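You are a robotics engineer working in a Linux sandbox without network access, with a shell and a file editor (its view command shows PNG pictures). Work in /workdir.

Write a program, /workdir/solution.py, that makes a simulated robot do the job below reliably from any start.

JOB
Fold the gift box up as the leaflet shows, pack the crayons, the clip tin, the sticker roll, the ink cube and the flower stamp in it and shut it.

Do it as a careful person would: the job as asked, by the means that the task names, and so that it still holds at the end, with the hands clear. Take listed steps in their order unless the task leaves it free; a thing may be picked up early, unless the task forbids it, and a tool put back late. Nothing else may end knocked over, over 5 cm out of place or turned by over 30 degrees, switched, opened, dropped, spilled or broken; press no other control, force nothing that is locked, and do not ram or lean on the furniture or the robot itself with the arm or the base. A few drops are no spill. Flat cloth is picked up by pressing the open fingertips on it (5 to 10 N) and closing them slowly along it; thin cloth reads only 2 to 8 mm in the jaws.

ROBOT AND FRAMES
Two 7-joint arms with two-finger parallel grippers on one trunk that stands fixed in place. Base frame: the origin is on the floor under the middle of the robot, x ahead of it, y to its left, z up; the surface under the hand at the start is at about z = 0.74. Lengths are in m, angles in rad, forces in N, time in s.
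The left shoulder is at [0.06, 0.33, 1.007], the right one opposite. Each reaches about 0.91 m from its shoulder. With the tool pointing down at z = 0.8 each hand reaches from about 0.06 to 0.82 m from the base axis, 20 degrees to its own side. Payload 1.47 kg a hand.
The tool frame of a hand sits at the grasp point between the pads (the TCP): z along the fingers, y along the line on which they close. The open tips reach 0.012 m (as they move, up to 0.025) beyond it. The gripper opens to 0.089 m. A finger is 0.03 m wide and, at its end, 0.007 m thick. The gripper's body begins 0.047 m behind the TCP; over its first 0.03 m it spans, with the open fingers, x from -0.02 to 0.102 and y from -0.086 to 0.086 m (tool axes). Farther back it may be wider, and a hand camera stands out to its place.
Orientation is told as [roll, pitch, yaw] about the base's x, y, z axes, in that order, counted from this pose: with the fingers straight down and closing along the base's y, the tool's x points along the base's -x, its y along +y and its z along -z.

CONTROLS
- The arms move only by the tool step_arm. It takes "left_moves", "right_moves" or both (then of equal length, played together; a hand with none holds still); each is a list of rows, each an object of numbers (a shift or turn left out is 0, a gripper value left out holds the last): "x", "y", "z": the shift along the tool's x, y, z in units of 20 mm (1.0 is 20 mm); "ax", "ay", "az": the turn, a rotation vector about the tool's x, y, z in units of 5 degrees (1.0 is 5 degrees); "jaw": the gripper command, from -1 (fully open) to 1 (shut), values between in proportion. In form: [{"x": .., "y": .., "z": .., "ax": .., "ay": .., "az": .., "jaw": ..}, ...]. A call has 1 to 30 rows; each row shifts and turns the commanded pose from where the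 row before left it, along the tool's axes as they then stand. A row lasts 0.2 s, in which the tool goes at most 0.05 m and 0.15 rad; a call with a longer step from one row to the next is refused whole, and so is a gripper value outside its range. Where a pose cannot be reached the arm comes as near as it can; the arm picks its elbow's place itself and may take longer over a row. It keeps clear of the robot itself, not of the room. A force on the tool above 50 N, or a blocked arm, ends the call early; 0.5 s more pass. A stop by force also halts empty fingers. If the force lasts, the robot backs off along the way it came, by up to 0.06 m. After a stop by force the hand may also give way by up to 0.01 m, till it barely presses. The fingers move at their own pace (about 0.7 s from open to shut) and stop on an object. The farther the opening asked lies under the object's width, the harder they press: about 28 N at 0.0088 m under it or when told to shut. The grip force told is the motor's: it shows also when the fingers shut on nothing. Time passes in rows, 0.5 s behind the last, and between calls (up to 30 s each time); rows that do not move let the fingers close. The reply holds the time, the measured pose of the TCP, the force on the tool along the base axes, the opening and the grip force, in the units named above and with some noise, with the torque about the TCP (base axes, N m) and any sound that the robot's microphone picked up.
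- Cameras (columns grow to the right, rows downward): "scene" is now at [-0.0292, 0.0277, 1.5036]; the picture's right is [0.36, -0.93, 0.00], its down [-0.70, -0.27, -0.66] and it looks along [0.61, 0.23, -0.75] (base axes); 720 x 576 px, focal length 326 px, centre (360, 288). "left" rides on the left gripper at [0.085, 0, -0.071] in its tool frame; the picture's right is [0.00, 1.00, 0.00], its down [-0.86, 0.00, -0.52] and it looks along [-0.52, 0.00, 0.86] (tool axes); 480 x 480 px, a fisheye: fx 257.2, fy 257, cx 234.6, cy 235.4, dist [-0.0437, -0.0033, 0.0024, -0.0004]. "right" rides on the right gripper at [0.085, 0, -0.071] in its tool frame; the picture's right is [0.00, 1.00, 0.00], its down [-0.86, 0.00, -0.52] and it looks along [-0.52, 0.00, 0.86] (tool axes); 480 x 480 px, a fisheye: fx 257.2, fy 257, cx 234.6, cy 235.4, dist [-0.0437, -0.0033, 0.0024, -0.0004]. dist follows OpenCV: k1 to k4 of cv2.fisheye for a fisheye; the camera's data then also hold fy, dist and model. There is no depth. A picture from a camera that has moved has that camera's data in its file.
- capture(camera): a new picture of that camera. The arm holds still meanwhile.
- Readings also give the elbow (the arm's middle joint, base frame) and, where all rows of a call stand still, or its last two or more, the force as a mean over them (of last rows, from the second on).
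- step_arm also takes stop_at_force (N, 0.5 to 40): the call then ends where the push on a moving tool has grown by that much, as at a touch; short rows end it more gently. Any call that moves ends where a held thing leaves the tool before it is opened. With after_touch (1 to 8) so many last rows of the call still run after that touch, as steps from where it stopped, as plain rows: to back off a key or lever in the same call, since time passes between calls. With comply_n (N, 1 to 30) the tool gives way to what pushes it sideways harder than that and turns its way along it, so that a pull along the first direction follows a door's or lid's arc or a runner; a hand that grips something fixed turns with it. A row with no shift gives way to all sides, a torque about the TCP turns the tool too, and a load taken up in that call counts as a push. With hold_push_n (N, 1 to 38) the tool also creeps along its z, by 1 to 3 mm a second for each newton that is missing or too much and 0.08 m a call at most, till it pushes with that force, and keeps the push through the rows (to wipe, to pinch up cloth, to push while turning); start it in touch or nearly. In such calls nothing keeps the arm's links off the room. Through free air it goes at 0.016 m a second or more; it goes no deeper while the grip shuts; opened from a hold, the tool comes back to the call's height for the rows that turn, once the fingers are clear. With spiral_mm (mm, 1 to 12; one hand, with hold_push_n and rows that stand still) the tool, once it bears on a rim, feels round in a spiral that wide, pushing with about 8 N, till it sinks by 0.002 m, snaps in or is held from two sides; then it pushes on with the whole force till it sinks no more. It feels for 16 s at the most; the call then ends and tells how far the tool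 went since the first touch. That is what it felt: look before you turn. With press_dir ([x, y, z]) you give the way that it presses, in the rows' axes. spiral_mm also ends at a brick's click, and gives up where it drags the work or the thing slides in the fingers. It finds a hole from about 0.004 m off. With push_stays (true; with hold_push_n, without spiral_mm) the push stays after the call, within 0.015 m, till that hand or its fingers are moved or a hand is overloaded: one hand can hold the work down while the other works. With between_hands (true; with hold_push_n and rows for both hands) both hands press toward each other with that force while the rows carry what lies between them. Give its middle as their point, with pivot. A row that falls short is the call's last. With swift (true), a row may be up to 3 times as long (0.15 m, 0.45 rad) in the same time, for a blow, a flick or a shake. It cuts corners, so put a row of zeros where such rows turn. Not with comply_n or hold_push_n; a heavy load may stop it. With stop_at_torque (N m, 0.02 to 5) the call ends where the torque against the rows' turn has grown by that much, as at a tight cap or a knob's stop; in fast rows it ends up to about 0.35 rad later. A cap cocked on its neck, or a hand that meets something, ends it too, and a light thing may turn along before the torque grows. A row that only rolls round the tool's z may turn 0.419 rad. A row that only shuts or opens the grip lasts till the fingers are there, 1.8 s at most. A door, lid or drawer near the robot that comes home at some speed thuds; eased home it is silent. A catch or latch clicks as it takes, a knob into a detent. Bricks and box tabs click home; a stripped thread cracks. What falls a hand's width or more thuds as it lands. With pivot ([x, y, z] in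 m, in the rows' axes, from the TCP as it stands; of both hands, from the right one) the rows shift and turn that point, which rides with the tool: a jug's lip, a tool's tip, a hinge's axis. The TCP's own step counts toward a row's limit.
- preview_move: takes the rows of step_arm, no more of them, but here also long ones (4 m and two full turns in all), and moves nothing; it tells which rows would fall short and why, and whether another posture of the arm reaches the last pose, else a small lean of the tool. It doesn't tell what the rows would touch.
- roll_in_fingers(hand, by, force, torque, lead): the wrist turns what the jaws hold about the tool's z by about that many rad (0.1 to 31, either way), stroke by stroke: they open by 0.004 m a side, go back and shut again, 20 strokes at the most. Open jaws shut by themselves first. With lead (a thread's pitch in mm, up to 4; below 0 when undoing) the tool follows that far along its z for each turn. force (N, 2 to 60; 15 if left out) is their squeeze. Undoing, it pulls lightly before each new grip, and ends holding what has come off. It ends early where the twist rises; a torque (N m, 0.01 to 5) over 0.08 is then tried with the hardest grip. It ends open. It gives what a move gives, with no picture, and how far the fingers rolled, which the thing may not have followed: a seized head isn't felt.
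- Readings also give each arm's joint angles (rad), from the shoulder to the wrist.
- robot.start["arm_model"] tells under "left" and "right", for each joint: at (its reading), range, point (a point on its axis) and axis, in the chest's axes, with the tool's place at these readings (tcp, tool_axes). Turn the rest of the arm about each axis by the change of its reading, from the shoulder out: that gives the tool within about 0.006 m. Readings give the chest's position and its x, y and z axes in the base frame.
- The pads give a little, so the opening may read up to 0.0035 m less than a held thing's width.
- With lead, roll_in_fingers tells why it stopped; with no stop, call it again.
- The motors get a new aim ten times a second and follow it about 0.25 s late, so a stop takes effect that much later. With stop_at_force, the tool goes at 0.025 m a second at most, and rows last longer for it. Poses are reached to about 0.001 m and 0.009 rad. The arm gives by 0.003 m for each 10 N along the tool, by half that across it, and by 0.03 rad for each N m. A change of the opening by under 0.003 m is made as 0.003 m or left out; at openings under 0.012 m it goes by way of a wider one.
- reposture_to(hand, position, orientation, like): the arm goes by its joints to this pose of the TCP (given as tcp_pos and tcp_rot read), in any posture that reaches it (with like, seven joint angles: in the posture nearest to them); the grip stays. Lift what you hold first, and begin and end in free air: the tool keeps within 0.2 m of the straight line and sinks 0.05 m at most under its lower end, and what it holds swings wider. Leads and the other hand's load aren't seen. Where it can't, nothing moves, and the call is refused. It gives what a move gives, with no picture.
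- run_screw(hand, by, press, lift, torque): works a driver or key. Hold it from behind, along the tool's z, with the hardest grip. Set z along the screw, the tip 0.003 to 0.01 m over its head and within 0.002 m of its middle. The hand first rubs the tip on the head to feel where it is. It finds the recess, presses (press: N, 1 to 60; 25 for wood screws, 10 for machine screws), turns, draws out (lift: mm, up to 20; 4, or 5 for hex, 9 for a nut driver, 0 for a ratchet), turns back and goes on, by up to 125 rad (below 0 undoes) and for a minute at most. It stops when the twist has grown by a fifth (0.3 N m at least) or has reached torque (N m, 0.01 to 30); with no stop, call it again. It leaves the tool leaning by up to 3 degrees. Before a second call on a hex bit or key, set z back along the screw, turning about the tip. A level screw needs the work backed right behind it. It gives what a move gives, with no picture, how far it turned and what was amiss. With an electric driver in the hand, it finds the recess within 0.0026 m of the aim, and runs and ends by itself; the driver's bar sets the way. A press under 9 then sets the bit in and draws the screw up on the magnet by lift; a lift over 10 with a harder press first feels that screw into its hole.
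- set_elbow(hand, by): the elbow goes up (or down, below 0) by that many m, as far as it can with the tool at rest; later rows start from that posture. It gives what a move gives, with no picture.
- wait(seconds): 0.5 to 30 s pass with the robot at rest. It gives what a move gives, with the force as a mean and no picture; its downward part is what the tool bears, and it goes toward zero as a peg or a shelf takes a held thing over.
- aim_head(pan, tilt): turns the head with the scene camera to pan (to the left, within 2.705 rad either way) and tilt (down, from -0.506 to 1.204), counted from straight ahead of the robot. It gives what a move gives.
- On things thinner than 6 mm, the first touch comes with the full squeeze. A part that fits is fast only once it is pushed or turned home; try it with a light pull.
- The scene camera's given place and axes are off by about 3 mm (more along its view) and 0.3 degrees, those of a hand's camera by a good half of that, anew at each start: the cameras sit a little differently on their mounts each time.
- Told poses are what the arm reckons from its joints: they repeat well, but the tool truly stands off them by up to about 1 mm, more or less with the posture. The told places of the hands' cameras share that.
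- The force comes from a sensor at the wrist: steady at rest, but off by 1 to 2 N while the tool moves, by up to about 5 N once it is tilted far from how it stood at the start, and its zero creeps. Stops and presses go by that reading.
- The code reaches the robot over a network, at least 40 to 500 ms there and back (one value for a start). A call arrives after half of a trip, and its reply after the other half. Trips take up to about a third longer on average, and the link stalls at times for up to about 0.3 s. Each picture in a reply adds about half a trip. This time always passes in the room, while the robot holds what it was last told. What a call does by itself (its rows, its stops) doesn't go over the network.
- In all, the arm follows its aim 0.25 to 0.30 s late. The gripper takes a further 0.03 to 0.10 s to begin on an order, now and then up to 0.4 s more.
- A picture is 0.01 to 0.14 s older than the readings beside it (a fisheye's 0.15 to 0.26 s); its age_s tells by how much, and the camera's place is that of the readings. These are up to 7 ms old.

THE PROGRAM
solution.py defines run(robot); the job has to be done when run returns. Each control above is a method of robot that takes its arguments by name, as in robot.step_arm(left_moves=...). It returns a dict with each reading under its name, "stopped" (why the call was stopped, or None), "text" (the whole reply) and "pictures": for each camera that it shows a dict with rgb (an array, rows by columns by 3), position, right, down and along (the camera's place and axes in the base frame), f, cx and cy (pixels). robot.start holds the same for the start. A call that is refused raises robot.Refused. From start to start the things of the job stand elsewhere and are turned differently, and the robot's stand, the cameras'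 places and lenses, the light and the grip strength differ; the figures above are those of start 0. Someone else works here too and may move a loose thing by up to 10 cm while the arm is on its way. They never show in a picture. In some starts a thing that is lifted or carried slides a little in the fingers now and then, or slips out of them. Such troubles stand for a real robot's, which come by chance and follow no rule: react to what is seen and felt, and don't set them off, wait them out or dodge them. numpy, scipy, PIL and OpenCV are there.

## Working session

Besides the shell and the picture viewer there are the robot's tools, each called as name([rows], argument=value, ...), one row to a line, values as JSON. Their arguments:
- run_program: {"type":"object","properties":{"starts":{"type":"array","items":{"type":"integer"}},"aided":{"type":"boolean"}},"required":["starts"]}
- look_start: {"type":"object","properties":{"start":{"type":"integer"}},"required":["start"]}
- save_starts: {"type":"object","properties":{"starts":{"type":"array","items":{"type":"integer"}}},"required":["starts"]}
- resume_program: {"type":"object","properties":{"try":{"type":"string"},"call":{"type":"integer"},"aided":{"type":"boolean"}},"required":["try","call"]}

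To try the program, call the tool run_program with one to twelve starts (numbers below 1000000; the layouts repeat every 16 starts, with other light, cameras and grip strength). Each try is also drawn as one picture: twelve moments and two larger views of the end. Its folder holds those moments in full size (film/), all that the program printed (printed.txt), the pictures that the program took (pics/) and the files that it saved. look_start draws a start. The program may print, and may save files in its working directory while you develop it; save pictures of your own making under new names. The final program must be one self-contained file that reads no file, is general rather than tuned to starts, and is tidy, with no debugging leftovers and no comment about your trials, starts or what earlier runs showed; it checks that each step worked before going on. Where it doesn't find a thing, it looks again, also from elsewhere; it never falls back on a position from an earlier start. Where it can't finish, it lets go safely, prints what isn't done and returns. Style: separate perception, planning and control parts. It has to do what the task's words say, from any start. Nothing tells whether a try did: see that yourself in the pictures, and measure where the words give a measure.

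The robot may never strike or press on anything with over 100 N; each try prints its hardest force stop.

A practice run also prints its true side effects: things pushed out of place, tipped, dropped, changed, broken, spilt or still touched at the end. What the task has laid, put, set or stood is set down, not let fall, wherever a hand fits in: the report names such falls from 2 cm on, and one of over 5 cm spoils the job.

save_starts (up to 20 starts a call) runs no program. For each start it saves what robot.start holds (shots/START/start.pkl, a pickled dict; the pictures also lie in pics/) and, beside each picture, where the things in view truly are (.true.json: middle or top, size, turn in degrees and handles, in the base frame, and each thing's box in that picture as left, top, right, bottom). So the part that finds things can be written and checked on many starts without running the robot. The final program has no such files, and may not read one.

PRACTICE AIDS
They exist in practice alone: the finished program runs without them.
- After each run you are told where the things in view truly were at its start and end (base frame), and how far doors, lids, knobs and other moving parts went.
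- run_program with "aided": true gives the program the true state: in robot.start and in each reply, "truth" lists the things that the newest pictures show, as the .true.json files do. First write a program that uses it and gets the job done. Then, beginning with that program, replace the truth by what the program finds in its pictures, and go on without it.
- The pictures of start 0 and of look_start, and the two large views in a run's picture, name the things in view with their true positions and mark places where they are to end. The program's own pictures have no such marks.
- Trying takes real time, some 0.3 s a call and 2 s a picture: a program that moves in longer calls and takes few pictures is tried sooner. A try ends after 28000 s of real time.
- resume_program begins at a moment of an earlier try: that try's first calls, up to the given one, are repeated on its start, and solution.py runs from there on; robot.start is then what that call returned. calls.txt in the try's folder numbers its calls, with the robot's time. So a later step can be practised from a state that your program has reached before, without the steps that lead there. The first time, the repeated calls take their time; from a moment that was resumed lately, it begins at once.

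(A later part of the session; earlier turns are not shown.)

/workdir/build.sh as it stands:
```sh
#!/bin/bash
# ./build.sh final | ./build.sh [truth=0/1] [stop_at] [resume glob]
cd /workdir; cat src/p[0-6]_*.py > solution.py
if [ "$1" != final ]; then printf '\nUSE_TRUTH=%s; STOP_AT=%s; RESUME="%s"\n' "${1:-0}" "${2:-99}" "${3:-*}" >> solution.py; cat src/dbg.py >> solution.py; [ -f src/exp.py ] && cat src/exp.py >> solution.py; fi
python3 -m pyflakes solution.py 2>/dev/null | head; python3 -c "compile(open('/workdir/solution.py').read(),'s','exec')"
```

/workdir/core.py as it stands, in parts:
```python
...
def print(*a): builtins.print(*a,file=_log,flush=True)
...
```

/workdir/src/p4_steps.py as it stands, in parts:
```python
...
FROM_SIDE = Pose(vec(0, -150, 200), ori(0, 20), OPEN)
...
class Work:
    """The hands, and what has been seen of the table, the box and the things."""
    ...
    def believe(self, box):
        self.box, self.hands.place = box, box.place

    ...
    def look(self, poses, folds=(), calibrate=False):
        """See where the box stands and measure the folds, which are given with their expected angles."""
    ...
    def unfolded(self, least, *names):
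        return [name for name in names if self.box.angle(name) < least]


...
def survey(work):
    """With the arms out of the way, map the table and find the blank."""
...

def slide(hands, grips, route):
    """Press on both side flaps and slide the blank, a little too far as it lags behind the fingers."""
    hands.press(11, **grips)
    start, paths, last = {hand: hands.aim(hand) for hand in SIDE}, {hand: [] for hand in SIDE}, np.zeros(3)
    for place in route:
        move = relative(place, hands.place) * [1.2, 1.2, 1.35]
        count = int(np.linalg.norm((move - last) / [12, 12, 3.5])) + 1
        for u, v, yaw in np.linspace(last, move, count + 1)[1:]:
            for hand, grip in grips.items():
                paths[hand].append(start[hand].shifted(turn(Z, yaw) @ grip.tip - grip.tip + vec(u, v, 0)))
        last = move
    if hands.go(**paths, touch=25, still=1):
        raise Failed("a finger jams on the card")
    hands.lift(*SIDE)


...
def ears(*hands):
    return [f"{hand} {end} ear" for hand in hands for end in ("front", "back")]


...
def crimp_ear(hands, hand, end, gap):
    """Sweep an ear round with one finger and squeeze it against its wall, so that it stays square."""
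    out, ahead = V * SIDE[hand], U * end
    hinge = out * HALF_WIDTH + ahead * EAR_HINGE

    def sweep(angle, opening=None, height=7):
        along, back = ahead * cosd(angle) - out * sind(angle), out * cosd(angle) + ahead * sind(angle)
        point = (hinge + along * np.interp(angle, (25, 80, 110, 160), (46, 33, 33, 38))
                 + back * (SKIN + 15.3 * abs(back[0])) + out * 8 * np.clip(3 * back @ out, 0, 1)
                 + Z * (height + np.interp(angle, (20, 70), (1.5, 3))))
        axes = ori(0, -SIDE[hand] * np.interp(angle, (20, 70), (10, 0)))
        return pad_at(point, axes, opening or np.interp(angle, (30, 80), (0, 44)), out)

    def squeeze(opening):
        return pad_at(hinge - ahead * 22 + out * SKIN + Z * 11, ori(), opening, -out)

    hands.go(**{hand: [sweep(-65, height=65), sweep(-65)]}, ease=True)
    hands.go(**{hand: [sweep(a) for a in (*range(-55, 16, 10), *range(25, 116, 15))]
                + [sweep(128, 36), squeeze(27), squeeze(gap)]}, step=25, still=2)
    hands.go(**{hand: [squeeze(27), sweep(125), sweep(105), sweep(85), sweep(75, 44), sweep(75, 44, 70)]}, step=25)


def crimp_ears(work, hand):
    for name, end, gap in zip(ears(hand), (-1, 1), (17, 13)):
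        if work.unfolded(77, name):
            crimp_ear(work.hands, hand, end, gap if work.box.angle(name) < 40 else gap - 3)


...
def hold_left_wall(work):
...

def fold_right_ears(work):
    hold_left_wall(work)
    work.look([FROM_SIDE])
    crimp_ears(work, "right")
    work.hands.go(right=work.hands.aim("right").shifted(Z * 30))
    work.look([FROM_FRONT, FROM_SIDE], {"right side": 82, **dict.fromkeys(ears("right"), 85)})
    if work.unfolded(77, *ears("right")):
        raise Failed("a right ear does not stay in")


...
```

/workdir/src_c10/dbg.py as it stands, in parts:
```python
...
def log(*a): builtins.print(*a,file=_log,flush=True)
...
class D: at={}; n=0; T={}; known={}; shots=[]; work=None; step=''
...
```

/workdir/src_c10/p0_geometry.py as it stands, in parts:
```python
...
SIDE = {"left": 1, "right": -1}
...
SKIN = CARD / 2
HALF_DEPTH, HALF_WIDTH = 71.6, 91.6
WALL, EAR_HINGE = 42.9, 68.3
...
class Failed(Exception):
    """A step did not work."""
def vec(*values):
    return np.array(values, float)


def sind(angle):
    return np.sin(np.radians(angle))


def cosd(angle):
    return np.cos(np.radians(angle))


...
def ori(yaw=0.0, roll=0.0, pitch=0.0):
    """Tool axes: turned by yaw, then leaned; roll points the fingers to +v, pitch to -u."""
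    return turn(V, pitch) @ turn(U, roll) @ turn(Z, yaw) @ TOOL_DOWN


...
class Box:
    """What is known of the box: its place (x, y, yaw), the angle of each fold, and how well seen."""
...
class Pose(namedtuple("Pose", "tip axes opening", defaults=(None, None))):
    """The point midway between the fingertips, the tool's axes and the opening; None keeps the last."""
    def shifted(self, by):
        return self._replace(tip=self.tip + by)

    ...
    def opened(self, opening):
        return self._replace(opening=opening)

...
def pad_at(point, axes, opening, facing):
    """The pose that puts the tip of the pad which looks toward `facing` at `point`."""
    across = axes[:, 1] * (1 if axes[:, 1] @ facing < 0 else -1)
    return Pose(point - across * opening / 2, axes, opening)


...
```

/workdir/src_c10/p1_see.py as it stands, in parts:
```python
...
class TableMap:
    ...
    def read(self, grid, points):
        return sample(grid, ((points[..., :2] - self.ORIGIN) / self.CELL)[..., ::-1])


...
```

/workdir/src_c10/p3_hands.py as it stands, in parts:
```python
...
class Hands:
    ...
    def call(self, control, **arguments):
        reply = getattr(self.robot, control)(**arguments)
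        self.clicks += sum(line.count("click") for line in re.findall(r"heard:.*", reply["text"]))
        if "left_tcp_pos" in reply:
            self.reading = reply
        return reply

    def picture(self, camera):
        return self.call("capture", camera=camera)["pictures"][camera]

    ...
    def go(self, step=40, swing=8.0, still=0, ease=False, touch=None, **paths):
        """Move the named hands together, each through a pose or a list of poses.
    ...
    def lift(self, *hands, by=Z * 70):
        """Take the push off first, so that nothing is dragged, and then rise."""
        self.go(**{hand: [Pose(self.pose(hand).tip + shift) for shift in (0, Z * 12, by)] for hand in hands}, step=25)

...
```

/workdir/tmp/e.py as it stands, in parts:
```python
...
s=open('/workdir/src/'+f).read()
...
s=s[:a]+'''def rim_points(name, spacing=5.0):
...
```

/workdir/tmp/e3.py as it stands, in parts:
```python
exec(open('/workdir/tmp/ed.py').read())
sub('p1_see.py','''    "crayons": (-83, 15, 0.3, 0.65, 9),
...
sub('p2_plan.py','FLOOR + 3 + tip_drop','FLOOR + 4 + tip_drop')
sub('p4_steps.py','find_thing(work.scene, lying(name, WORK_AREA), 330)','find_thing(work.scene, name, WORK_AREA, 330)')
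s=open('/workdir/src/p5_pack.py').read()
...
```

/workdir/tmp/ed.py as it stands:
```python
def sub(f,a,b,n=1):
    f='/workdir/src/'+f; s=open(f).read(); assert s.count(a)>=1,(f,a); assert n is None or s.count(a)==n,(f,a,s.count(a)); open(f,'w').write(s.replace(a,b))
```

```bash
cd /workdir; sed -n '/STEP 4/,/STEP 5/p' runs/069_start82/log.txt | cut -c1-240; echo; sed -n '/STEP 4/,/STEP 5/p' runs/069_start94/log.txt | cut -c1-240; grep -h "LOOK fold the right ears in views 2" runs/0{55,6}*/log.txt | cut -c30-140
```

```text
== STEP 4 fold the right ears in from call 81 t=172
#82 hold_left_wall<fold_right_ears |l 9.9,91.4,70.6 F 0.2,0.1,-0.1 o37.6 | SL=80 SR=82 eLB=89 eLF=84 box -0,-2 y0 t0
#83 hold_left_wall<fold_right_ears |l 10.6,91.5,15.9 F 0.2,0.4,0.0 o37.6 | SL=80 SR=82 eLB=89 eLF=84 box -0,-2 y0 t0
#84 hold_left_wall<fold_right_ears |l 10.7,91.8,16.7 F 0.5,-0.0,1.9 o2.9 | SL=90 SR=82 eLB=89 eLF=84 box -1,0 y-0 t0
#85 look<fold_right_ears |r -0.1,-150.2,199.8 F 0.7,-0.1,0.7 o88.7 | SL=90 SR=82 eLB=89 eLF=84 box -1,0 y-0 t0
#87 reposture<set_right_elbow | SL=90 SR=82 eLB=89 eLF=84 box -1,0 y-0 t0
  LOOK fold the right ears in views 1 err [ 0.4  2.  -0.2] sup 0.94 0.3s
#88 crimp_ear<crimp_ears |l 10.1,89.8,16.7 F -0.2,0.6,4.9 o2.9 |r -73.5,-147.9,8.3 F 0.4,0.3,0.6 o0.0 | SL=90 SR=82 eLB=89 eLF=84 eRF=-32 box -1,-2 y0 t0
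#89 crimp_ear<crimp_ears |r -46.9,-86.8,9.9 F -1.1,-1.1,0.8 o15.7 | SL=90 SR=91 eLB=89 eLF=84 eRF=158 box 3,0 y1 t0
    !! stopped in row 20 (right hand): the held thing left the tool; the commanded pose is now the measured one
#90 crimp_ear<crimp_ears |l 11.5,91.3,16.8 F 3.1,4.9,1.8 o3.2 |r -47.2,-86.7,9.8 F -2.4,-4.0,0.1 o16.4 | SL=91 SR=91 eLB=89 eLF=84 eRF=157 box 3,-0 y1 t0
#91 crimp_ear<crimp_ears |l 10.1,89.1,16.6 F 0.5,0.2,3.2 o2.9 |r -93.1,-90.3,73.6 F 0.3,-0.1,0.2 o44.5 | SL=90 SR=83 eLB=89 eLF=84 eRF=87 box -0,-2 y1 t0
#92 crimp_ear<crimp_ears |l 10.1,89.1,16.6 F -0.1,0.0,3.9 o2.9 |r 73.8,-147.5,8.3 F 0.3,-0.1,0.4 o0.0 | SL=90 SR=83 eLB=89 eLF=84 eRB=-32 wR=13 box -0,-2 y1 t0
#93 crimp_ear<crimp_ears |r 47.1,-88.5,12.2 F 1.0,-0.5,-0.5 o11.5 | SL=90 SR=91 eLB=89 eLF=84 eRB=165 eRF=87 wR=13 box -6,0 y-1 t0
    !! stopped in row 20 (right hand): the held thing left the tool; the commanded pose is now the measured one
#94 crimp_ear<crimp_ears |l 9.2,90.7,16.4 F -3.4,4.3,3.3 o3.2 |r 49.4,-88.6,12.0 F 3.0,-3.0,1.3 o12.4 | SL=90 SR=91 eLB=89 eLF=84 eRB=164 eRF=87 wR=13 box -3,-0 y-0 t0
#95 crimp_ear<crimp_ears |l 21.3,79.9,24.9 F 12.3,-14.0,6.0 o9.2 |r 80.4,-78.2,68.7 F -11.9,14.0,-6.6 o48.1 | SL=92 SR=71 eLB=89 eLF=84 eRB=117 eRF=87 wR=13 box 20,-15 y6 t15
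#96 fold_right_ears<f |l 22.4,78.5,26.8 F 13.3,-15.4,9.0 o12.8 |r 78.9,-77.1,96.9 F -13.2,15.8,-9.8 o48.8 | SL=92 SR=61 eLB=89 eLF=84 eRB=118 eRF=87 wR=13 box 20,-16 y5 t23
#97 look<fold_right_ears |l 10.4,88.9,17.2 F 0.3,-0.0,3.7 o2.9 |r -50.3,-120.2,180.0 F 0.6,-0.1,0.7 o88.7 | SL=90 eLB=89 eLF=84 eRB=89 eRF=86 box 0,-3 y1 t0
    !! heard: thud
#99 look<fold_right_ears |r 0.9,-151.0,199.3 F 1.0,-0.2,0.6 o88.7 | SL=90 eLB=89 eLF=84 eRB=89 box 0,-3 y1 t0
#101 reposture<set_right_elbow |l 10.4,88.9,17.2 F 0.5,-0.1,3.2 o2.9 | SL=90 eLB=89 eLF=84 eRB=89 box 0,-3 y1 t0
  LOOK fold the right ears in views 2 err [ 0.6  2.5 -0.2] sup 0.93 SR 68/61(0.9) eRF 87/86(1.0) eRB 90/89(1.0) 0.7s
== STEP 5 fold and latch the front wall from call 101 t=212

== STEP 4 fold the right ears in from call 80 t=172
#81 hold_left_wall<fold_right_ears |l 10.5,92.4,70.8 F -0.1,0.3,0.3 o37.5 | SL=82 SR=80 eLB=88 eLF=83 box -1,1 y-0 t0
#82 hold_left_wall<fold_right_ears |l 10.1,91.9,15.6 F 0.1,0.0,0.1 o37.5 | SL=82 SR=80 eLB=88 eLF=83 box -1,1 y-0 t0
#83 hold_left_wall<fold_right_ears |l 10.2,91.7,16.4 F 0.4,0.4,0.7 o2.8 | SL=90 SR=80 eLB=88 eLF=83 box -2,-0 y-0 t0
#84 look<fold_right_ears |r 0.3,-149.9,200.0 F 0.3,0.1,0.1 o88.8 | SL=90 SR=80 eLB=88 eLF=83 box -2,-0 y-0 t0
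#86 reposture<set_right_elbow | SL=90 SR=80 eLB=88 eLF=83 box -2,-0 y-0 t0
  LOOK fold the right ears in views 1 err [ 1.5 -0.6  0. ] sup 0.95 0.3s
#87 crimp_ear<crimp_ears |r -74.1,-147.7,8.2 F 0.0,0.0,0.2 o0.0 | SL=90 SR=80 eLB=88 eLF=83 eRB=-22 eRF=-22 box -1,1 y-0 t0
#88 crimp_ear<crimp_ears |r -45.9,-84.4,11.7 F -0.0,0.5,-0.4 o17.1 | SL=90 SR=89 eLB=88 eLF=83 eRF=160 box -1,0 y0 t0
#89 crimp_ear<crimp_ears |r -92.6,-91.3,73.2 F -0.2,0.1,0.2 o44.5 | SL=90 SR=80 eLB=88 eLF=83 eRF=82 box -1,1 y-0 t0
#90 crimp_ear<crimp_ears |r 74.5,-147.6,8.4 F -0.0,0.1,0.0 o0.0 | SL=90 SR=80 eLB=88 eLF=83 eRB=-22 box -1,1 y-0 t0
#91 crimp_ear<crimp_ears |r 45.7,-86.6,11.6 F 0.7,-0.2,0.3 o12.9 | SL=90 SR=89 eLB=88 eLF=83 eRB=165 eRF=82 box -2,1 y-0 t0
#92 crimp_ear<crimp_ears |l 9.9,92.9,16.3 F -0.7,-0.3,4.1 o2.8 |r 92.4,-91.2,73.2 F 0.4,-0.6,-0.2 o44.0 | SL=90 SR=81 eLB=88 eLF=83 eRB=85 box -1,1 y-0 t0
#93 fold_right_ears<f |l 9.8,93.0,16.3 F -1.4,-0.2,3.9 o2.8 |r 92.3,-90.8,104.2 F 0.5,0.0,0.3 o44.0 | SL=90 SR=81 eLB=88 eLF=83 eRB=85 box -1,1 y-0 t0
#94 look<fold_right_ears |l 9.8,93.0,16.3 F -1.1,0.3,3.5 o2.8 |r -50.1,-120.3,180.3 F -0.3,0.2,-0.1 o88.8 | SL=90 eLB=88 eLF=83 eRB=85 eRF=82 box -1,1 y-0 t0
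#96 look<fold_right_ears |r 0.1,-150.3,200.9 F -0.0,0.2,-0.4 o88.8 | SL=90 eLB=88 eLF=83 eRB=85 eRF=82 box -1,0 y-0 t0
#98 reposture<set_right_elbow |l 9.9,93.0,16.2 F -0.9,-0.2,6.1 o2.8 | SL=90 eLB=88 eLF=83 eRB=85 eRF=82 box -1,1 y-0 t0
  LOOK fold the right ears in views 2 err [ 0.7 -0.7  0.2] sup 0.96 SR 80/81(1.0) eRF 83/82(0.8) eRB 86/85(0.9) 0.7s
== STEP 5 fold and latch the front wall from call 98 t=208
 views 2 err [ 1.3 -0.9 -0.1] sup 0.95 SR 82/82(1.0) eRF 85/84(1.0) eRB 87/86(1.0) 0.6s
 views 2 err [ 0.5 -0.9  0.1] sup 0.89 SR 81/81(0.8) eRF 83/83(0.8) eRB 87/85(0.8) 0.6s
 views 2 err [ 1.1 -1.  -0. ] sup 0.85 SR 81/81(0.1) eRF 83/83(0.8) eRB 88/86(0.7) 2.6s
 views 2 err [-0.7  1.4  0.4] sup 0.80 SR 83/82(0.1) eRF 81/81(0.8) eRB 87/84(0.8) 2.5s
 views 2 err [ 1.5 -0.6  0.2] sup 0.94 SR 82/81(1.0) eRF 83/83(0.9) eRB 88/86(1.0) 0.6s
 views 2 err [ 1. -0. -0.] sup 0.91 SR 81/81(1.0) eRF 83/83(0.8) eRB 86/85(0.9) 0.6s
 views 2 err [-0.4 -0.1 -0. ] sup 0.92 SR 83/83(0.6) eRF 84/83(0.8) eRB 90/88(0.9) 0.6s
 views 2 err [-0.1  1.4  0.2] sup 0.77 SR 84/82(0.1) eRF 83/82(0.7) eRB 85/84(0.6) 2.4s
 views 2 err [-0.7  0.8  0.7] sup 0.79 SR 83/82(0.1) eRF 82/83(0.8) eRB 87/85(0.8) 2.5s
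 views 2 err [-0.1 -1.5  0.2] sup 0.77 SR 82/80(0.1) eRF 83/82(0.7) eRB 88/86(0.5) 2.6s
 views 2 err [ 0.8 -0.5  0. ] sup 0.87 SR 81/81(0.2) eRF 82/82(0.8) eRB 87/86(0.8) 2.5s
 views 2 err [ 0.9 -0.1 -0. ] sup 0.93 SR 82/82(0.9) eRF 84/84(0.8) eRB 88/86(0.9) 0.6s
 views 2 err [-0.1  0.2  0.1] sup 0.89 SR 82/82(1.0) eRF 82/82(0.8) eRB 87/85(0.7) 0.6s
 views 2 err [0.9 0.  0.1] sup 0.88 SR 82/81(0.3) eRF 83/83(0.9) eRB 88/87(0.9) 2.5s
 views 2 err [-0.2 -0.  -0.2] sup 0.86 SR 82/81(0.1) eRF 82/81(0.9) eRB 85/84(0.7) 2.4s
 views 2 err [ 0.3  0.  -0.2] sup 0.88 SR 82/81(0.2) eRF 84/84(0.9) eRB 88/86(0.7) 2.2s
 views 2 err [0.7 0.7 0.1] sup 0.92 SR 83/83(1.0) eRF 81/81(0.9) eRB 89/85(0.7) 0.6s
 views 2 err [1.7 0.5 0.2] sup 0.96 SR 83/82(1.0) eRF 83/83(0.9) eRB 87/85(0.9) 0.5s
 views 2 err [0.1 1.2 0. ] sup 0.96 SR 83/84(0.7) eRF 86/86(1.0) eRB 88/86(0.9) 0.6s
 views 2 err [-0.2  0.4  0.4] sup 0.95 SR 81/81(1.0) eRF 83/83(0.9) eRB 87/85(0.9) 0.5s
 views 2 err [ 0.3 -1.7  0.1] sup 0.92 SR 80/80(0.4) eRF 83/83(0.9) eRB 88/87(0.9) 0.5s
 views 2 err [0.5 0.7 0.3] sup 0.92 SR 83/83(1.0) eRF 82/82(0.8) eRB 88/84(0.7) 0.7s
 views 2 err [ 0.6  2.5 -0.2] sup 0.93 SR 68/61(0.9) eRF 87/86(1.0) eRB 90/89(1.0) 0.7s
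 views 2 err [-1.3  0.6  0.2] sup 0.86 SR 82/81(0.1) eRF 82/82(0.8) eRB 87/85(0.7) 2.8s
 views 2 err [ 0.2 -0.3  0.1] sup 0.93 SR 82/82(1.0) eRF 82/81(0.8) eRB 85/85(0.9) 0.7s
 views 2 err [ 0.7 -0.7  0.2] sup 0.96 SR 80/81(1.0) eRF 83/82(0.8) eRB 86/85(0.9) 0.7s
 views 2 err [ 1.2 -0.2 -0.1] sup 0.96 SR 81/81(1.0) eRF 82/81(0.9) eRB 87/86(0.9) 0.7s
```

```bash
cd /workdir; ls runs/069_start82 runs/069_start82/film; sed -n 86,100p runs/069_start82/calls.txt | cut -c1-260; grep -c "left the tool" runs/0{55,6}*/log.txt | grep -v ":0"; grep -B1 "left the tool" runs/0{55,6}*/log.txt | grep "#" | cut -c1-170
```

```text
runs/069_start82:
calls.txt
film
film.png
joints.txt
log.txt
pics
printed.txt
shots.pkl
solution.py
state.pkl

runs/069_start82/film:
00_0s.png
01_16s.png
02_41s.png
03_57s.png
04_77s.png
05_96s.png
06_111s.png
07_137s.png
08_166s.png
09_201s.png
10_238s.png
11_269s.png
86 182.0 s capture
87 183.2 s reposture_to
88 185.6 s step_arm
89 191.1 s step_arm
90 191.9 s step_arm
91 194.1 s step_arm
92 196.7 s step_arm
93 201.4 s step_arm
94 202.2 s step_arm
95 204.5 s step_arm
96 205.8 s step_arm
97 207.6 s step_arm
98 207.7 s capture
99 209.3 s step_arm
100 209.4 s capture
runs/055_start1/log.txt:1
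runs/055_start5/log.txt:1
runs/060_start1/log.txt:1
runs/060_start11/log.txt:1
runs/060_start8/log.txt:1
runs/061_start15/log.txt:1
runs/061_start48/log.txt:1
runs/061_start51/log.txt:1
runs/061_start54/log.txt:1
runs/064_start72/log.txt:1
runs/064_start78/log.txt:3
runs/069_start82/log.txt:2
runs/069_start83/log.txt:1
runs/069_start95/log.txt:1
runs/055_start1/log.txt-#68 crimp_ear<crimp_ears |l -46.0,85.0,10.9 F 0.0,-0.3,0.1 o16.9 |r 4.2,-43.1,3.9 F -0.8,-1.6,3.3 o0.0 | SL=88 SR=81 eLF=158 eRB=-26 eRF=-26 box 4
runs/055_start5/log.txt-#105 roll_over<fold_front |r -56.0,3.4,15.8 F -2.1,0.1,0.2 o30.4 | F=91 I=49 SL=90 SR=91 T=98 eLB=88 eLF=92 eRF=92 box 2,1 y1 t0
runs/060_start1/log.txt-#106 roll_over<fold_front |r -56.9,3.0,19.6 F -2.0,0.2,-1.3 o29.1 | F=91 I=48 SL=90 SR=91 T=98 eLB=88 eLF=92 eRF=92 box 1,1 y1 t0
runs/060_start11/log.txt-#106 roll_over<fold_front |r -55.9,1.7,15.0 F -1.3,-0.3,1.7 o30.4 | F=91 I=49 SL=90 SR=91 T=98 eLB=88 eLF=90 eRF=92 box 2,-0 y1 t0
runs/060_start8/log.txt-#106 roll_over<fold_front |r -56.5,2.5,17.1 F -1.5,-0.7,1.6 o30.4 | F=91 I=46 SL=90 SR=90 T=98 eLB=90 eLF=90 eRF=92 box 2,-1 y0 t0
runs/061_start15/log.txt-#105 roll_over<fold_front |r -56.3,1.5,14.2 F -0.7,0.2,0.7 o29.6 | F=90 I=51 SL=90 SR=90 T=97 eLB=88 eLF=90 eRF=91 box 2,2 y0 t0
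runs/061_start48/log.txt-#108 roll_over<fold_front |r -55.7,2.4,16.3 F -1.1,0.2,-0.4 o30.4 | F=91 I=49 SL=90 SR=90 T=96 eLB=88 eLF=92 eRF=92 box 2,2 y1 t0
runs/061_start51/log.txt-#106 roll_over<fold_front |r -57.6,1.7,19.5 F 1.0,-1.4,-0.4 o30.8 | F=89 I=48 SL=90 SR=90 T=96 eLB=88 eLF=90 eRF=90 box 1,0 y0 t1
runs/061_start54/log.txt-#107 roll_over<fold_front |r -56.5,3.7,19.2 F -0.6,0.3,1.7 o28.9 | F=91 I=46 SL=90 SR=90 T=98 eLB=87 eLF=92 eRF=92 box 2,1 y1 t0
runs/064_start72/log.txt-#107 roll_over<fold_front |r -57.1,2.8,15.7 F -1.7,0.5,0.7 o29.6 | F=91 I=49 SL=90 SR=91 T=98 eLB=88 eLF=92 eRF=92 box 1,0 y1 t0
runs/064_start78/log.txt-#106 roll_over<fold_front |r -55.9,2.9,17.4 F -2.0,1.2,-0.1 o30.4 | F=91 I=46 SL=90 SR=90 T=98 eLB=89 eLF=92 eRF=92 box 2,2 y0 t0
runs/064_start78/log.txt-#171 carry<pack |r 46.4,-163.4,38.0 F 0.1,0.5,0.7 o27.3 | B=42 I=95 SR=89 T=84 eRB=86 eRF=90 wR=92 box -0,1 y-0 t0
runs/064_start78/log.txt-#172 set_down<pack |r 46.6,-163.1,75.3 F -0.1,0.1,0.8 o44.1 | B=42 I=95 SR=89 T=84 eRB=86 eRF=90 wR=92 box -0,1 y-0 t0
runs/069_start82/log.txt-#89 crimp_ear<crimp_ears |r -46.9,-86.8,9.9 F -1.1,-1.1,0.8 o15.7 | SL=90 SR=91 eLB=89 eLF=84 eRF=158 box 3,0 y1 t0
runs/069_start82/log.txt-#93 crimp_ear<crimp_ears |r 47.1,-88.5,12.2 F 1.0,-0.5,-0.5 o11.5 | SL=90 SR=91 eLB=89 eLF=84 eRB=165 eRF=87 wR=13 box -6,0 y-1 t0
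runs/069_start83/log.txt-#119 roll_over<fold_front |r -56.1,1.8,15.2 F -2.0,0.4,0.3 o28.4 | F=91 I=51 SL=90 SR=91 T=98 eLB=89 eLF=90 eRF=91 box 4,0 y1 t0
runs/069_start95/log.txt-#91 crimp_ear<crimp_ears |l 9.6,91.7,15.9 F -2.6,1.7,-0.2 o3.2 |r 46.4,-87.4,11.3 F 2.0,-1.9,0.6 o13.2 | SL=90 SR=89 eLB=87 eLF=82 eRB=163 eRF=81
```

```bash
cd /workdir; cat > src/exp.py <<'E'

def run(robot):
    work=Work(robot); hands=work.hands; D.step='x'
    hand,end='right',1
    out, ahead = V * SIDE[hand], U * end
    hinge = out * HALF_WIDTH + ahead * EAR_HINGE
    def sweep(angle, opening=None, height=7):
        along, back = ahead * cosd(angle) - out * sind(angle), out * cosd(angle) + ahead * sind(angle)
        point = (hinge + along * np.interp(angle, (25, 80, 110, 160), (46, 33, 33, 38))
                 + back * (SKIN + 15.3 * abs(back[0])) + out * 8 * np.clip(3 * back @ out, 0, 1)
                 + Z * (height + np.interp(angle, (20, 70), (1.5, 3))))
        axes = ori(0, -SIDE[hand] * np.interp(angle, (20, 70), (10, 0)))
        return pad_at(point, axes, opening or np.interp(angle, (30, 80), (0, 44)), out)
    def squeeze(opening):
        return pad_at(hinge - ahead * 22 + out * SKIN + Z * 11, ori(), opening, -out)
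    hands.aims['left']=hands.aims['left'].opened(0)
    hands.aims['right']=hands.aims['right'].opened(13)
    hands.call('aim_head',pan=0.05,tilt=1.0)
    for p in [squeeze(27), sweep(125), sweep(105), sweep(85), sweep(75, 44), sweep(75, 44, 30), sweep(75, 44, 70)]:
        log('want',p.tip,p.opening); hands.go(right=p,step=25); hands.picture('right'); hands.picture('left')
    pickle.dump(D.shots,open('shots.pkl','wb'))
E
./build.sh 0 99 '069_start82'; cat tmp/sh.py
```

```text
# sheet of saved pictures: sh.py out cols run:call[,call..] ...
exec(open('/workdir/tmp/tv.py').read())
ims=[]
for a in sys.argv[3:]:
    r,c=a.split(':'); S=pickle.load(open(glob.glob('/workdir/runs/%s/shots.pkl'%r.replace('s','_start',1))[0],'rb'))
    for s in S:
        if c=='all' or str(s['n']) in c.split(','):
            im=np.ascontiguousarray(s['pic']['rgb'][...,::-1]); im=np.ascontiguousarray(cv2.resize(im,(480*im.shape[1]//im.shape[0],480))[:,-480:]); cv2.putText(im,'%s #%d %s'%(r,s['n'],s['where']),(4,14),0,0.45,(0,255,255),1); ims.append(im)
cols=int(sys.argv[2])
while len(ims)%cols: ims.append(ims[0]*0)
cv2.imwrite(sys.argv[1],np.vstack([np.hstack(ims[i:i+cols]) for i in range(0,len(ims),cols)]))
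```

resume_program(try="069_start82", call=94, aided=true)

```text
start 82: the program ran to its end; ended at 214 s after 23 calls; force stops 0; side effects: swap right side is still touched; swap right back ear is still touched; swap left side is still touched; picture: runs/070_start82/film.png
truly, at the start (base frame, m): gift box middle [0.474, 0.124, 0.741], turned -68.0 degrees; crayons middle [0.373, -0.141, 0.753], turned 94.0 degrees; gift box inside top [0.476, 0.125, 0.743], turned -68.0 degrees; clip tin middle [0.528, -0.165, 0.753], turned 108.0 degrees; sticker roll middle [0.441, -0.086, 0.753], turned 98.0 degrees; ink cube middle [0.515, -0.076, 0.753], turned 92.0 degrees; flower stamp middle [0.453, -0.175, 0.754], turned 106.0 degrees; gift box left side middle [0.432, 0.229, 0.741], turned to 0.0 degrees (shut 90.0, open 0.0); gift box left front ear middle [0.343, 0.193, 0.741], turned to -0.0 degrees (shut 90.0, open 0.0); gift box front wall middle [0.388, 0.089, 0.741], turned to -0.0 degrees (shut 90.0, open 0.0); gift box wall top middle [0.365, 0.08, 0.741], turned to -0.0 degrees (shut 90.0, open 0.0); gift box left back ear middle [0.518, 0.264, 0.741], turned to 0.0 degrees (shut 90.0, open 0.0); gift box back wall middle [0.561, 0.159, 0.741], turned to -0.0 degrees (shut 90.0, open 0.0); gift box inner wall middle [0.342, 0.071, 0.741], turned to 0.0 degrees (shut 90.0, open 0.0); gift box right side middle [0.517, 0.019, 0.741], turned to 0.0 degrees (shut 90.0, open 0.0); gift box right front ear middle [0.428, -0.016, 0.741], turned to -0.0 degrees (shut 90.0, open 0.0)
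truly, at the end (base frame, m): gift box middle [0.441, 0.136, 0.773], turned -80.0 degrees; crayons middle [0.373, -0.141, 0.753], turned 94.0 degrees; gift box inside top [0.442, 0.137, 0.774], turned -80.0 degrees; clip tin middle [0.528, -0.165, 0.753], turned 108.0 degrees; sticker roll middle [0.441, -0.086, 0.753], turned 98.0 degrees; ink cube middle [0.515, -0.076, 0.753], turned 92.0 degrees; flower stamp middle [0.453, -0.175, 0.754], turned 106.0 degrees; gift box right back ear middle [0.508, 0.079, 0.821], turned to 117.7 degrees (shut 90.0, open 0.0); gift box left side middle [0.425, 0.228, 0.77], turned to 92.2 degrees (shut 90.0, open 0.0); gift box right side middle [0.455, 0.048, 0.819], turned to 71.2 degrees (shut 90.0, open 0.0); gift box left back ear middle [0.496, 0.216, 0.777], turned to 89.2 degrees (shut 90.0, open 0.0); gift box left front ear middle [0.359, 0.19, 0.775], turned to 84.1 degrees (shut 90.0, open 0.0); gift box back wall middle [0.533, 0.152, 0.775], turned to -0.3 degrees (shut 90.0, open 0.0); gift box right front ear middle [0.382, 0.062, 0.819], turned to 86.7 degrees (shut 90.0, open 0.0); gift box right lid wing middle [0.638, 0.071, 0.806], turned to 12.6 degrees (shut 90.0, open 0.0); gift box front wall middle [0.349, 0.12, 0.771], turned to -0.4 degrees (shut 90.0, open 0.0)
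truly, parts that move: gift box left side turns from 90 (shut) to 0 (open) degrees: 0 at the start, 0 to 156 on the way, 92.2 at the end; gift box left front ear turns from 90 (shut) to 0 (open) degrees: -0 at the start, -61.9 to 163.2 on the way, 84.1 at the end; gift box front wall turns from 90 (shut) to 0 (open) degrees: -0 at the start, -0.4 to 1.4 on the way, -0.4 at the end; gift box wall top turns from 90 (shut) to 0 (open) degrees: -0 at the start, -0 to -0 on the way, -0 at the end; gift box left back ear turns from 90 (shut) to 0 (open) degrees: 0 at the start, -61.9 to 172 on the way, 89.2 at the end; gift box back wall turns from 90 (shut) to 0 (open) degrees: -0 at the start, -0.3 to 12.7 on the way, -0.3 at the end; gift box inner wall turns from 90 (shut) to 0 (open) degrees: 0 at the start, 0 to 0 on the way, -0 at the end; gift box right side turns from 90 (shut) to 0 (open) degrees: 0 at the start, -0.1 to 158 on the way, 71.2 at the end
```

```bash
cd /workdir; cut -c1-200 runs/070_start82/log.txt; python3 - <<'E'
import pickle
S=pickle.load(open('/workdir/runs/070_start82/shots.pkl','rb')); print([s['n'] for s in S])
E
python3 tmp/sh.py tmp/a.png 4 070s82:84,87,90,93
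```

```text
resume (np.float64(314.79999999999995), 4)
#82 _init<<module> |l 9.9,92.4,16.7 F -1.5,3.4,1.7 o3.2 |r 48.0,-87.1,11.9 F 3.0,-3.3,1.1 o12.1 | SL=90 SR=91 eLB=89 eLF=84 eRB=164 eRF=87 wR=13 box -3,2 y-1 t0
#83 <module><_run_code |l 10.0,92.2,16.6 F -4.8,4.2,7.7 o3.2 |r 47.9,-87.2,11.8 F 3.2,-3.3,0.5 o12.1 | SL=90 SR=91 eLB=89 eLF=84 eRB=165 eRF=87 wR=13 box -3,1 y-1 t0
want [ 46.3 -79.5  11. ] 27
#84 <module><_run_code |l 10.7,91.7,16.4 F -3.4,3.5,4.5 o3.2 |r 44.8,-79.5,10.3 F 1.7,-3.2,0.5 o27.5 | SL=90 SR=92 eLB=89 eLF=84 eRB=147 eRF=87 wR=13 box -1,0 y-0 t0
want [ 59.9 -77.3  10. ] 44.0
#87 <module><_run_code |l 12.8,89.8,16.3 F 2.8,-2.0,-0.2 o3.2 |r 55.3,-72.8,10.0 F -2.3,1.8,1.6 o44.8 | SL=90 SR=89 eLB=89 eLF=84 eRB=122 eRF=87 wR=13 box 3,-2 y1 t0
want [ 75.4 -77.5  10. ] 44.0
#90 <module><_run_code |l 15.1,89.9,17.4 F 6.6,-3.1,-0.1 o4.0 |r 67.0,-70.4,9.9 F -6.9,3.2,0.9 o46.8 | SL=89 SR=90 eLB=89 eLF=84 eRB=118 eRF=87 wR=13 box 9,-2 y4 t0
want [ 87.8 -84.3  10. ] 44.0
#93 <module><_run_code |l 17.5,87.2,19.2 F 10.0,-7.9,-0.6 o5.2 |r 75.7,-71.3,10.4 F -10.1,8.4,2.5 o47.5 | SL=88 SR=90 eLB=89 eLF=84 eRB=117 eRF=87 wR=13 box 15,-5 y6 t1
want [ 92.8 -91.   10. ] 44
#96 <module><_run_code |l 19.1,84.4,20.4 F 12.1,-12.5,-0.5 o5.6 |r 78.3,-74.4,11.2 F -11.7,13.3,1.9 o47.5 | SL=86 SR=89 eLB=89 eLF=84 eRB=117 eRF=87 wR=13 box 18,-8 y6 t1
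want [ 92.8 -91.   33. ] 44
#99 <module><_run_code |l 19.5,83.5,21.4 F 11.3,-13.4,1.2 o5.6 |r 77.7,-75.1,31.2 F -10.9,13.4,-1.8 o47.2 | SL=92 SR=83 eLB=89 eLF=84 eRB=117 eRF=87 wR=13 box 18,-9 y6 t5
want [ 92.8 -91.   73. ] 44
#102 <module><_run_code |l 21.0,82.6,24.1 F 12.4,-13.7,5.7 o9.5 |r 77.5,-75.9,67.6 F -11.6,13.4,-6.8 o47.5 | SL=92 SR=71 eLB=89 eLF=84 eRB=118 eRF=87 wR=13 box 18,-12 y5 t15
[85, 86, 88, 89, 91, 92, 94, 95, 97, 98, 100, 101, 103, 104]Traceback (most recent call last):
  File "/workdir/tmp/sh.py", line 11, in <module>
    cv2.imwrite(sys.argv[1],np.vstack([np.hstack(ims[i:i+cols]) for i in range(0,len(ims),cols)]))
                            ~~~~~~~~~^^^^^^^^^^^^^^^^^^^^^^^^^^^^^^^^^^^^^^^^^^^^^^^^^^^^^^^^^^^^
    return _nx.concatenate(arrs, 0, dtype=dtype, casting=casting)
           ~~~~~~~~~~~~~~~^^^^^^^^^^^^^^^^^^^^^^^^^^^^^^^^^^^^^^^
ValueError: need at least one array to concatenate
```

```bash
cd /workdir; python3 tmp/sh.py tmp/a.png 3 070s82:85,88,91,86,89,92
```

```text
(no output)
```

View /workdir/tmp/a.png

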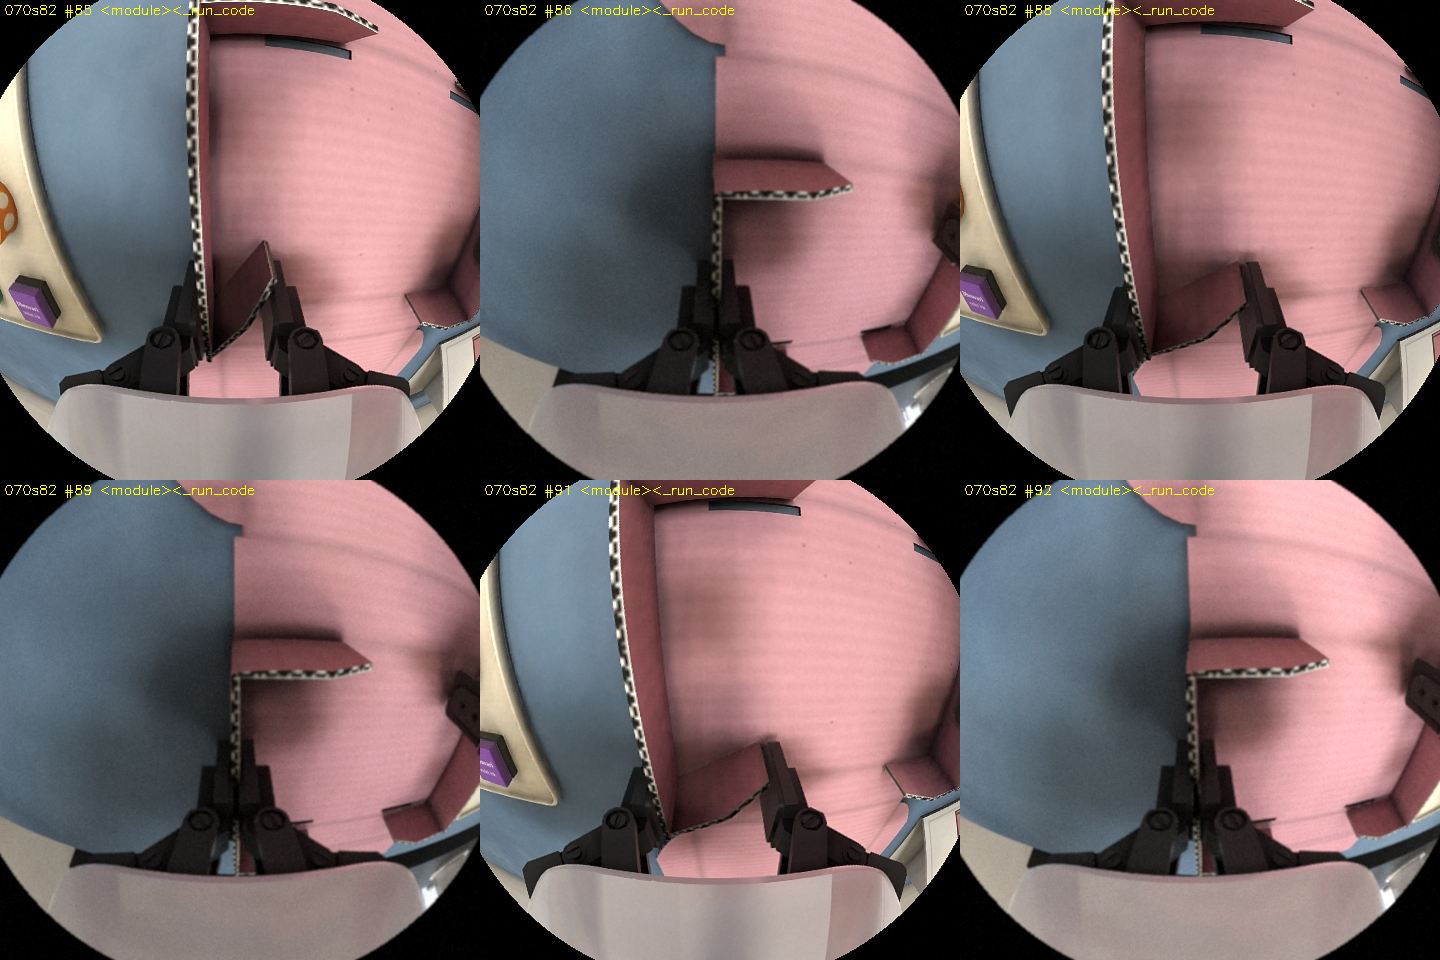

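```bash
cd /workdir; rm src/exp.py; python3 - <<'E'
exec(open('/workdir/tmp/ed.py').read())
sub('p4_steps.py','''    hands.go(**{hand: [sweep(-65, height=65), sweep(-65)]}, ease=True)
''','''    def release(angle):
        """The pad's edge stays well short of the ear's end, which would wedge between the fingers."""
        return pad_at(hinge + ahead * (15 + 33 * cosd(angle)) - out * 33 * sind(angle) + Z * 11, ori(),
                      33 * sind(angle) + 6, out)

    hands.go(**{hand: [sweep(-65, height=65), sweep(-65)]}, ease=True)
''')
sub('p4_steps.py','''    hands.go(**{hand: [squeeze(27), sweep(125), sweep(105), sweep(85), sweep(75, 44), sweep(75, 44, 70)]}, step=25)
''','''    hands.go(**{hand: [release(a) for a in (152, 135, 115, 95)] + [sweep(75, 44), sweep(75, 44, 70)]}, step=25)
''')
sub('p4_steps.py','''def fold_right_ears(work):
    hold_left_wall(work)
    work.look([FROM_SIDE])
    crimp_ears(work, "right")
''','''def straighten_right_wall(hands):
    wide, pinch = Pose(vec(0, -HALF_WIDTH - 16, 18), ori(), 60), Pose(vec(0, -HALF_WIDTH + 1, 18), ori(), 6)
    hands.go(right=[wide.shifted(Z * 55), wide], ease=True)
    hands.go(right=[pinch] * 4 + [wide, wide, wide.shifted(Z * 55)], step=6)


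def fold_right_ears(work):
    hold_left_wall(work)
    work.look([FROM_SIDE])
    if work.unfolded(76, "right side"):
        straighten_right_wall(work.hands)
    crimp_ears(work, "right")
''')
sub('p4_steps.py','''    if work.unfolded(77, *ears("right")):
        raise Failed("a right ear does not stay in")
''','''    if work.unfolded(77, *ears("right")) or work.unfolded(76, "right side"):
        raise Failed("the right wall and its ears do not stay square")
''')
sub('p4_steps.py','''    """Press on both side flaps and slide the blank, a little too far as it lags behind the fingers."""
''','''    """Press on both side flaps and slide the blank, a little too far as it lags behind the fingers.

    Tells whether it went all the way; a finger can jam on the card.
    """
''')
sub('p4_steps.py','''    if hands.go(**paths, touch=25, still=1):
        raise Failed("a finger jams on the card")
    hands.lift(*SIDE)
''','''    jammed = hands.go(**paths, touch=25, still=1)
    hands.lift(*SIDE)
    return not jammed
''')
sub('p4_steps.py','''            slide(hands, grips, route)
            work.believe(Box(work.goal))
''','''            if not slide(hands, grips, route):
                survey(work)
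                continue
            work.believe(Box(work.goal))
''')
E
./build.sh 0 6 '069_start82'; grep -n "STEP" runs/069_start82/log.txt
```

```text
1:== STEP 0 lay the box out from call 0 t=0
18:== STEP 1 crease the side flaps from call 20 t=43
41:== STEP 2 fold the side walls up from call 43 t=91
62:== STEP 3 fold the left ears in from call 64 t=136
79:== STEP 4 fold the right ears in from call 81 t=172
102:== STEP 5 fold and latch the front wall from call 101 t=212
```

resume_program(try="069_start82", call=81, aided=true)

```text
start 82: the program ran to its end; ended at 270 s after 47 calls; force stops 0; side effects: none; picture: runs/071_start82/film.png
truly, at the start (base frame, m): gift box middle [0.474, 0.124, 0.741], turned -68.0 degrees; crayons middle [0.373, -0.141, 0.753], turned 94.0 degrees; gift box inside top [0.476, 0.125, 0.743], turned -68.0 degrees; clip tin middle [0.528, -0.165, 0.753], turned 108.0 degrees; sticker roll middle [0.441, -0.086, 0.753], turned 98.0 degrees; ink cube middle [0.515, -0.076, 0.753], turned 92.0 degrees; flower stamp middle [0.453, -0.175, 0.754], turned 106.0 degrees; gift box left side middle [0.432, 0.229, 0.741], turned to 0.0 degrees (shut 90.0, open 0.0); gift box left front ear middle [0.343, 0.193, 0.741], turned to -0.0 degrees (shut 90.0, open 0.0); gift box front wall middle [0.388, 0.089, 0.741], turned to -0.0 degrees (shut 90.0, open 0.0); gift box wall top middle [0.365, 0.08, 0.741], turned to -0.0 degrees (shut 90.0, open 0.0); gift box left back ear middle [0.518, 0.264, 0.741], turned to 0.0 degrees (shut 90.0, open 0.0); gift box back wall middle [0.561, 0.159, 0.741], turned to -0.0 degrees (shut 90.0, open 0.0); gift box inner wall middle [0.342, 0.071, 0.741], turned to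 0.0 degrees (shut 90.0, open 0.0); gift box right side middle [0.517, 0.019, 0.741], turned to 0.0 degrees (shut 90.0, open 0.0); gift box right front ear middle [0.428, -0.016, 0.741], turned to -0.0 degrees (shut 90.0, open 0.0)
truly, at the end (base frame, m): gift box middle [0.394, 0.132, 0.741], turned -87.0 degrees; crayons middle [0.373, -0.141, 0.753], turned 94.0 degrees; gift box inside top [0.396, 0.132, 0.743], turned -87.0 degrees; clip tin middle [0.528, -0.165, 0.753], turned 108.0 degrees; sticker roll middle [0.441, -0.086, 0.753], turned 98.0 degrees; ink cube middle [0.515, -0.076, 0.753], turned 92.0 degrees; flower stamp middle [0.453, -0.175, 0.754], turned 106.0 degrees; gift box right back ear middle [0.468, 0.068, 0.763], turned to 84.7 degrees (shut 90.0, open 0.0); gift box right side middle [0.399, 0.04, 0.763], turned to 88.8 degrees (shut 90.0, open 0.0); gift box wall top middle [0.326, 0.128, 0.785], turned to 83.9 degrees (shut 90.0, open 0.0); gift box left side middle [0.389, 0.223, 0.763], turned to 88.8 degrees (shut 90.0, open 0.0); gift box right front ear middle [0.329, 0.063, 0.764], turned to 89.5 degrees (shut 90.0, open 0.0); gift box back wall middle [0.487, 0.137, 0.742], turned to 0.0 degrees (shut 90.0, open 0.0); gift box inner wall middle [0.329, 0.128, 0.764], turned to 95.1 degrees (shut 90.0, open 0.0); gift box left back ear middle [0.459, 0.203, 0.763], turned to 89.1 degrees (shut 90.0, open 0.0); gift box front wall middle [0.322, 0.127, 0.763], turned to 89.3 degrees (shut 90.0, open 0.0)
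truly, parts that move: gift box left side turns from 90 (shut) to 0 (open) degrees: 0 at the start, 0 to 156 on the way, 88.8 at the end; gift box left front ear turns from 90 (shut) to 0 (open) degrees: -0 at the start, -61.9 to 163.2 on the way, 89.5 at the end; gift box front wall turns from 90 (shut) to 0 (open) degrees: -0 at the start, -0 to 90.7 on the way, 89.3 at the end; gift box wall top turns from 90 (shut) to 0 (open) degrees: -0 at the start, -0 to 98 on the way, 83.9 at the end; gift box left back ear turns from 90 (shut) to 0 (open) degrees: 0 at the start, -61.9 to 172 on the way, 89.1 at the end; gift box back wall turns from 90 (shut) to 0 (open) degrees: -0 at the start, -0 to 12.7 on the way, 0 at the end; gift box inner wall turns from 90 (shut) to 0 (open) degrees: 0 at the start, 0 to 109.6 on the way, 95.1 at the end; gift box right side turns from 90 (shut) to 0 (open) degrees: 0 at the start, -0.1 to 158 on the way, 88.8 at the end
```

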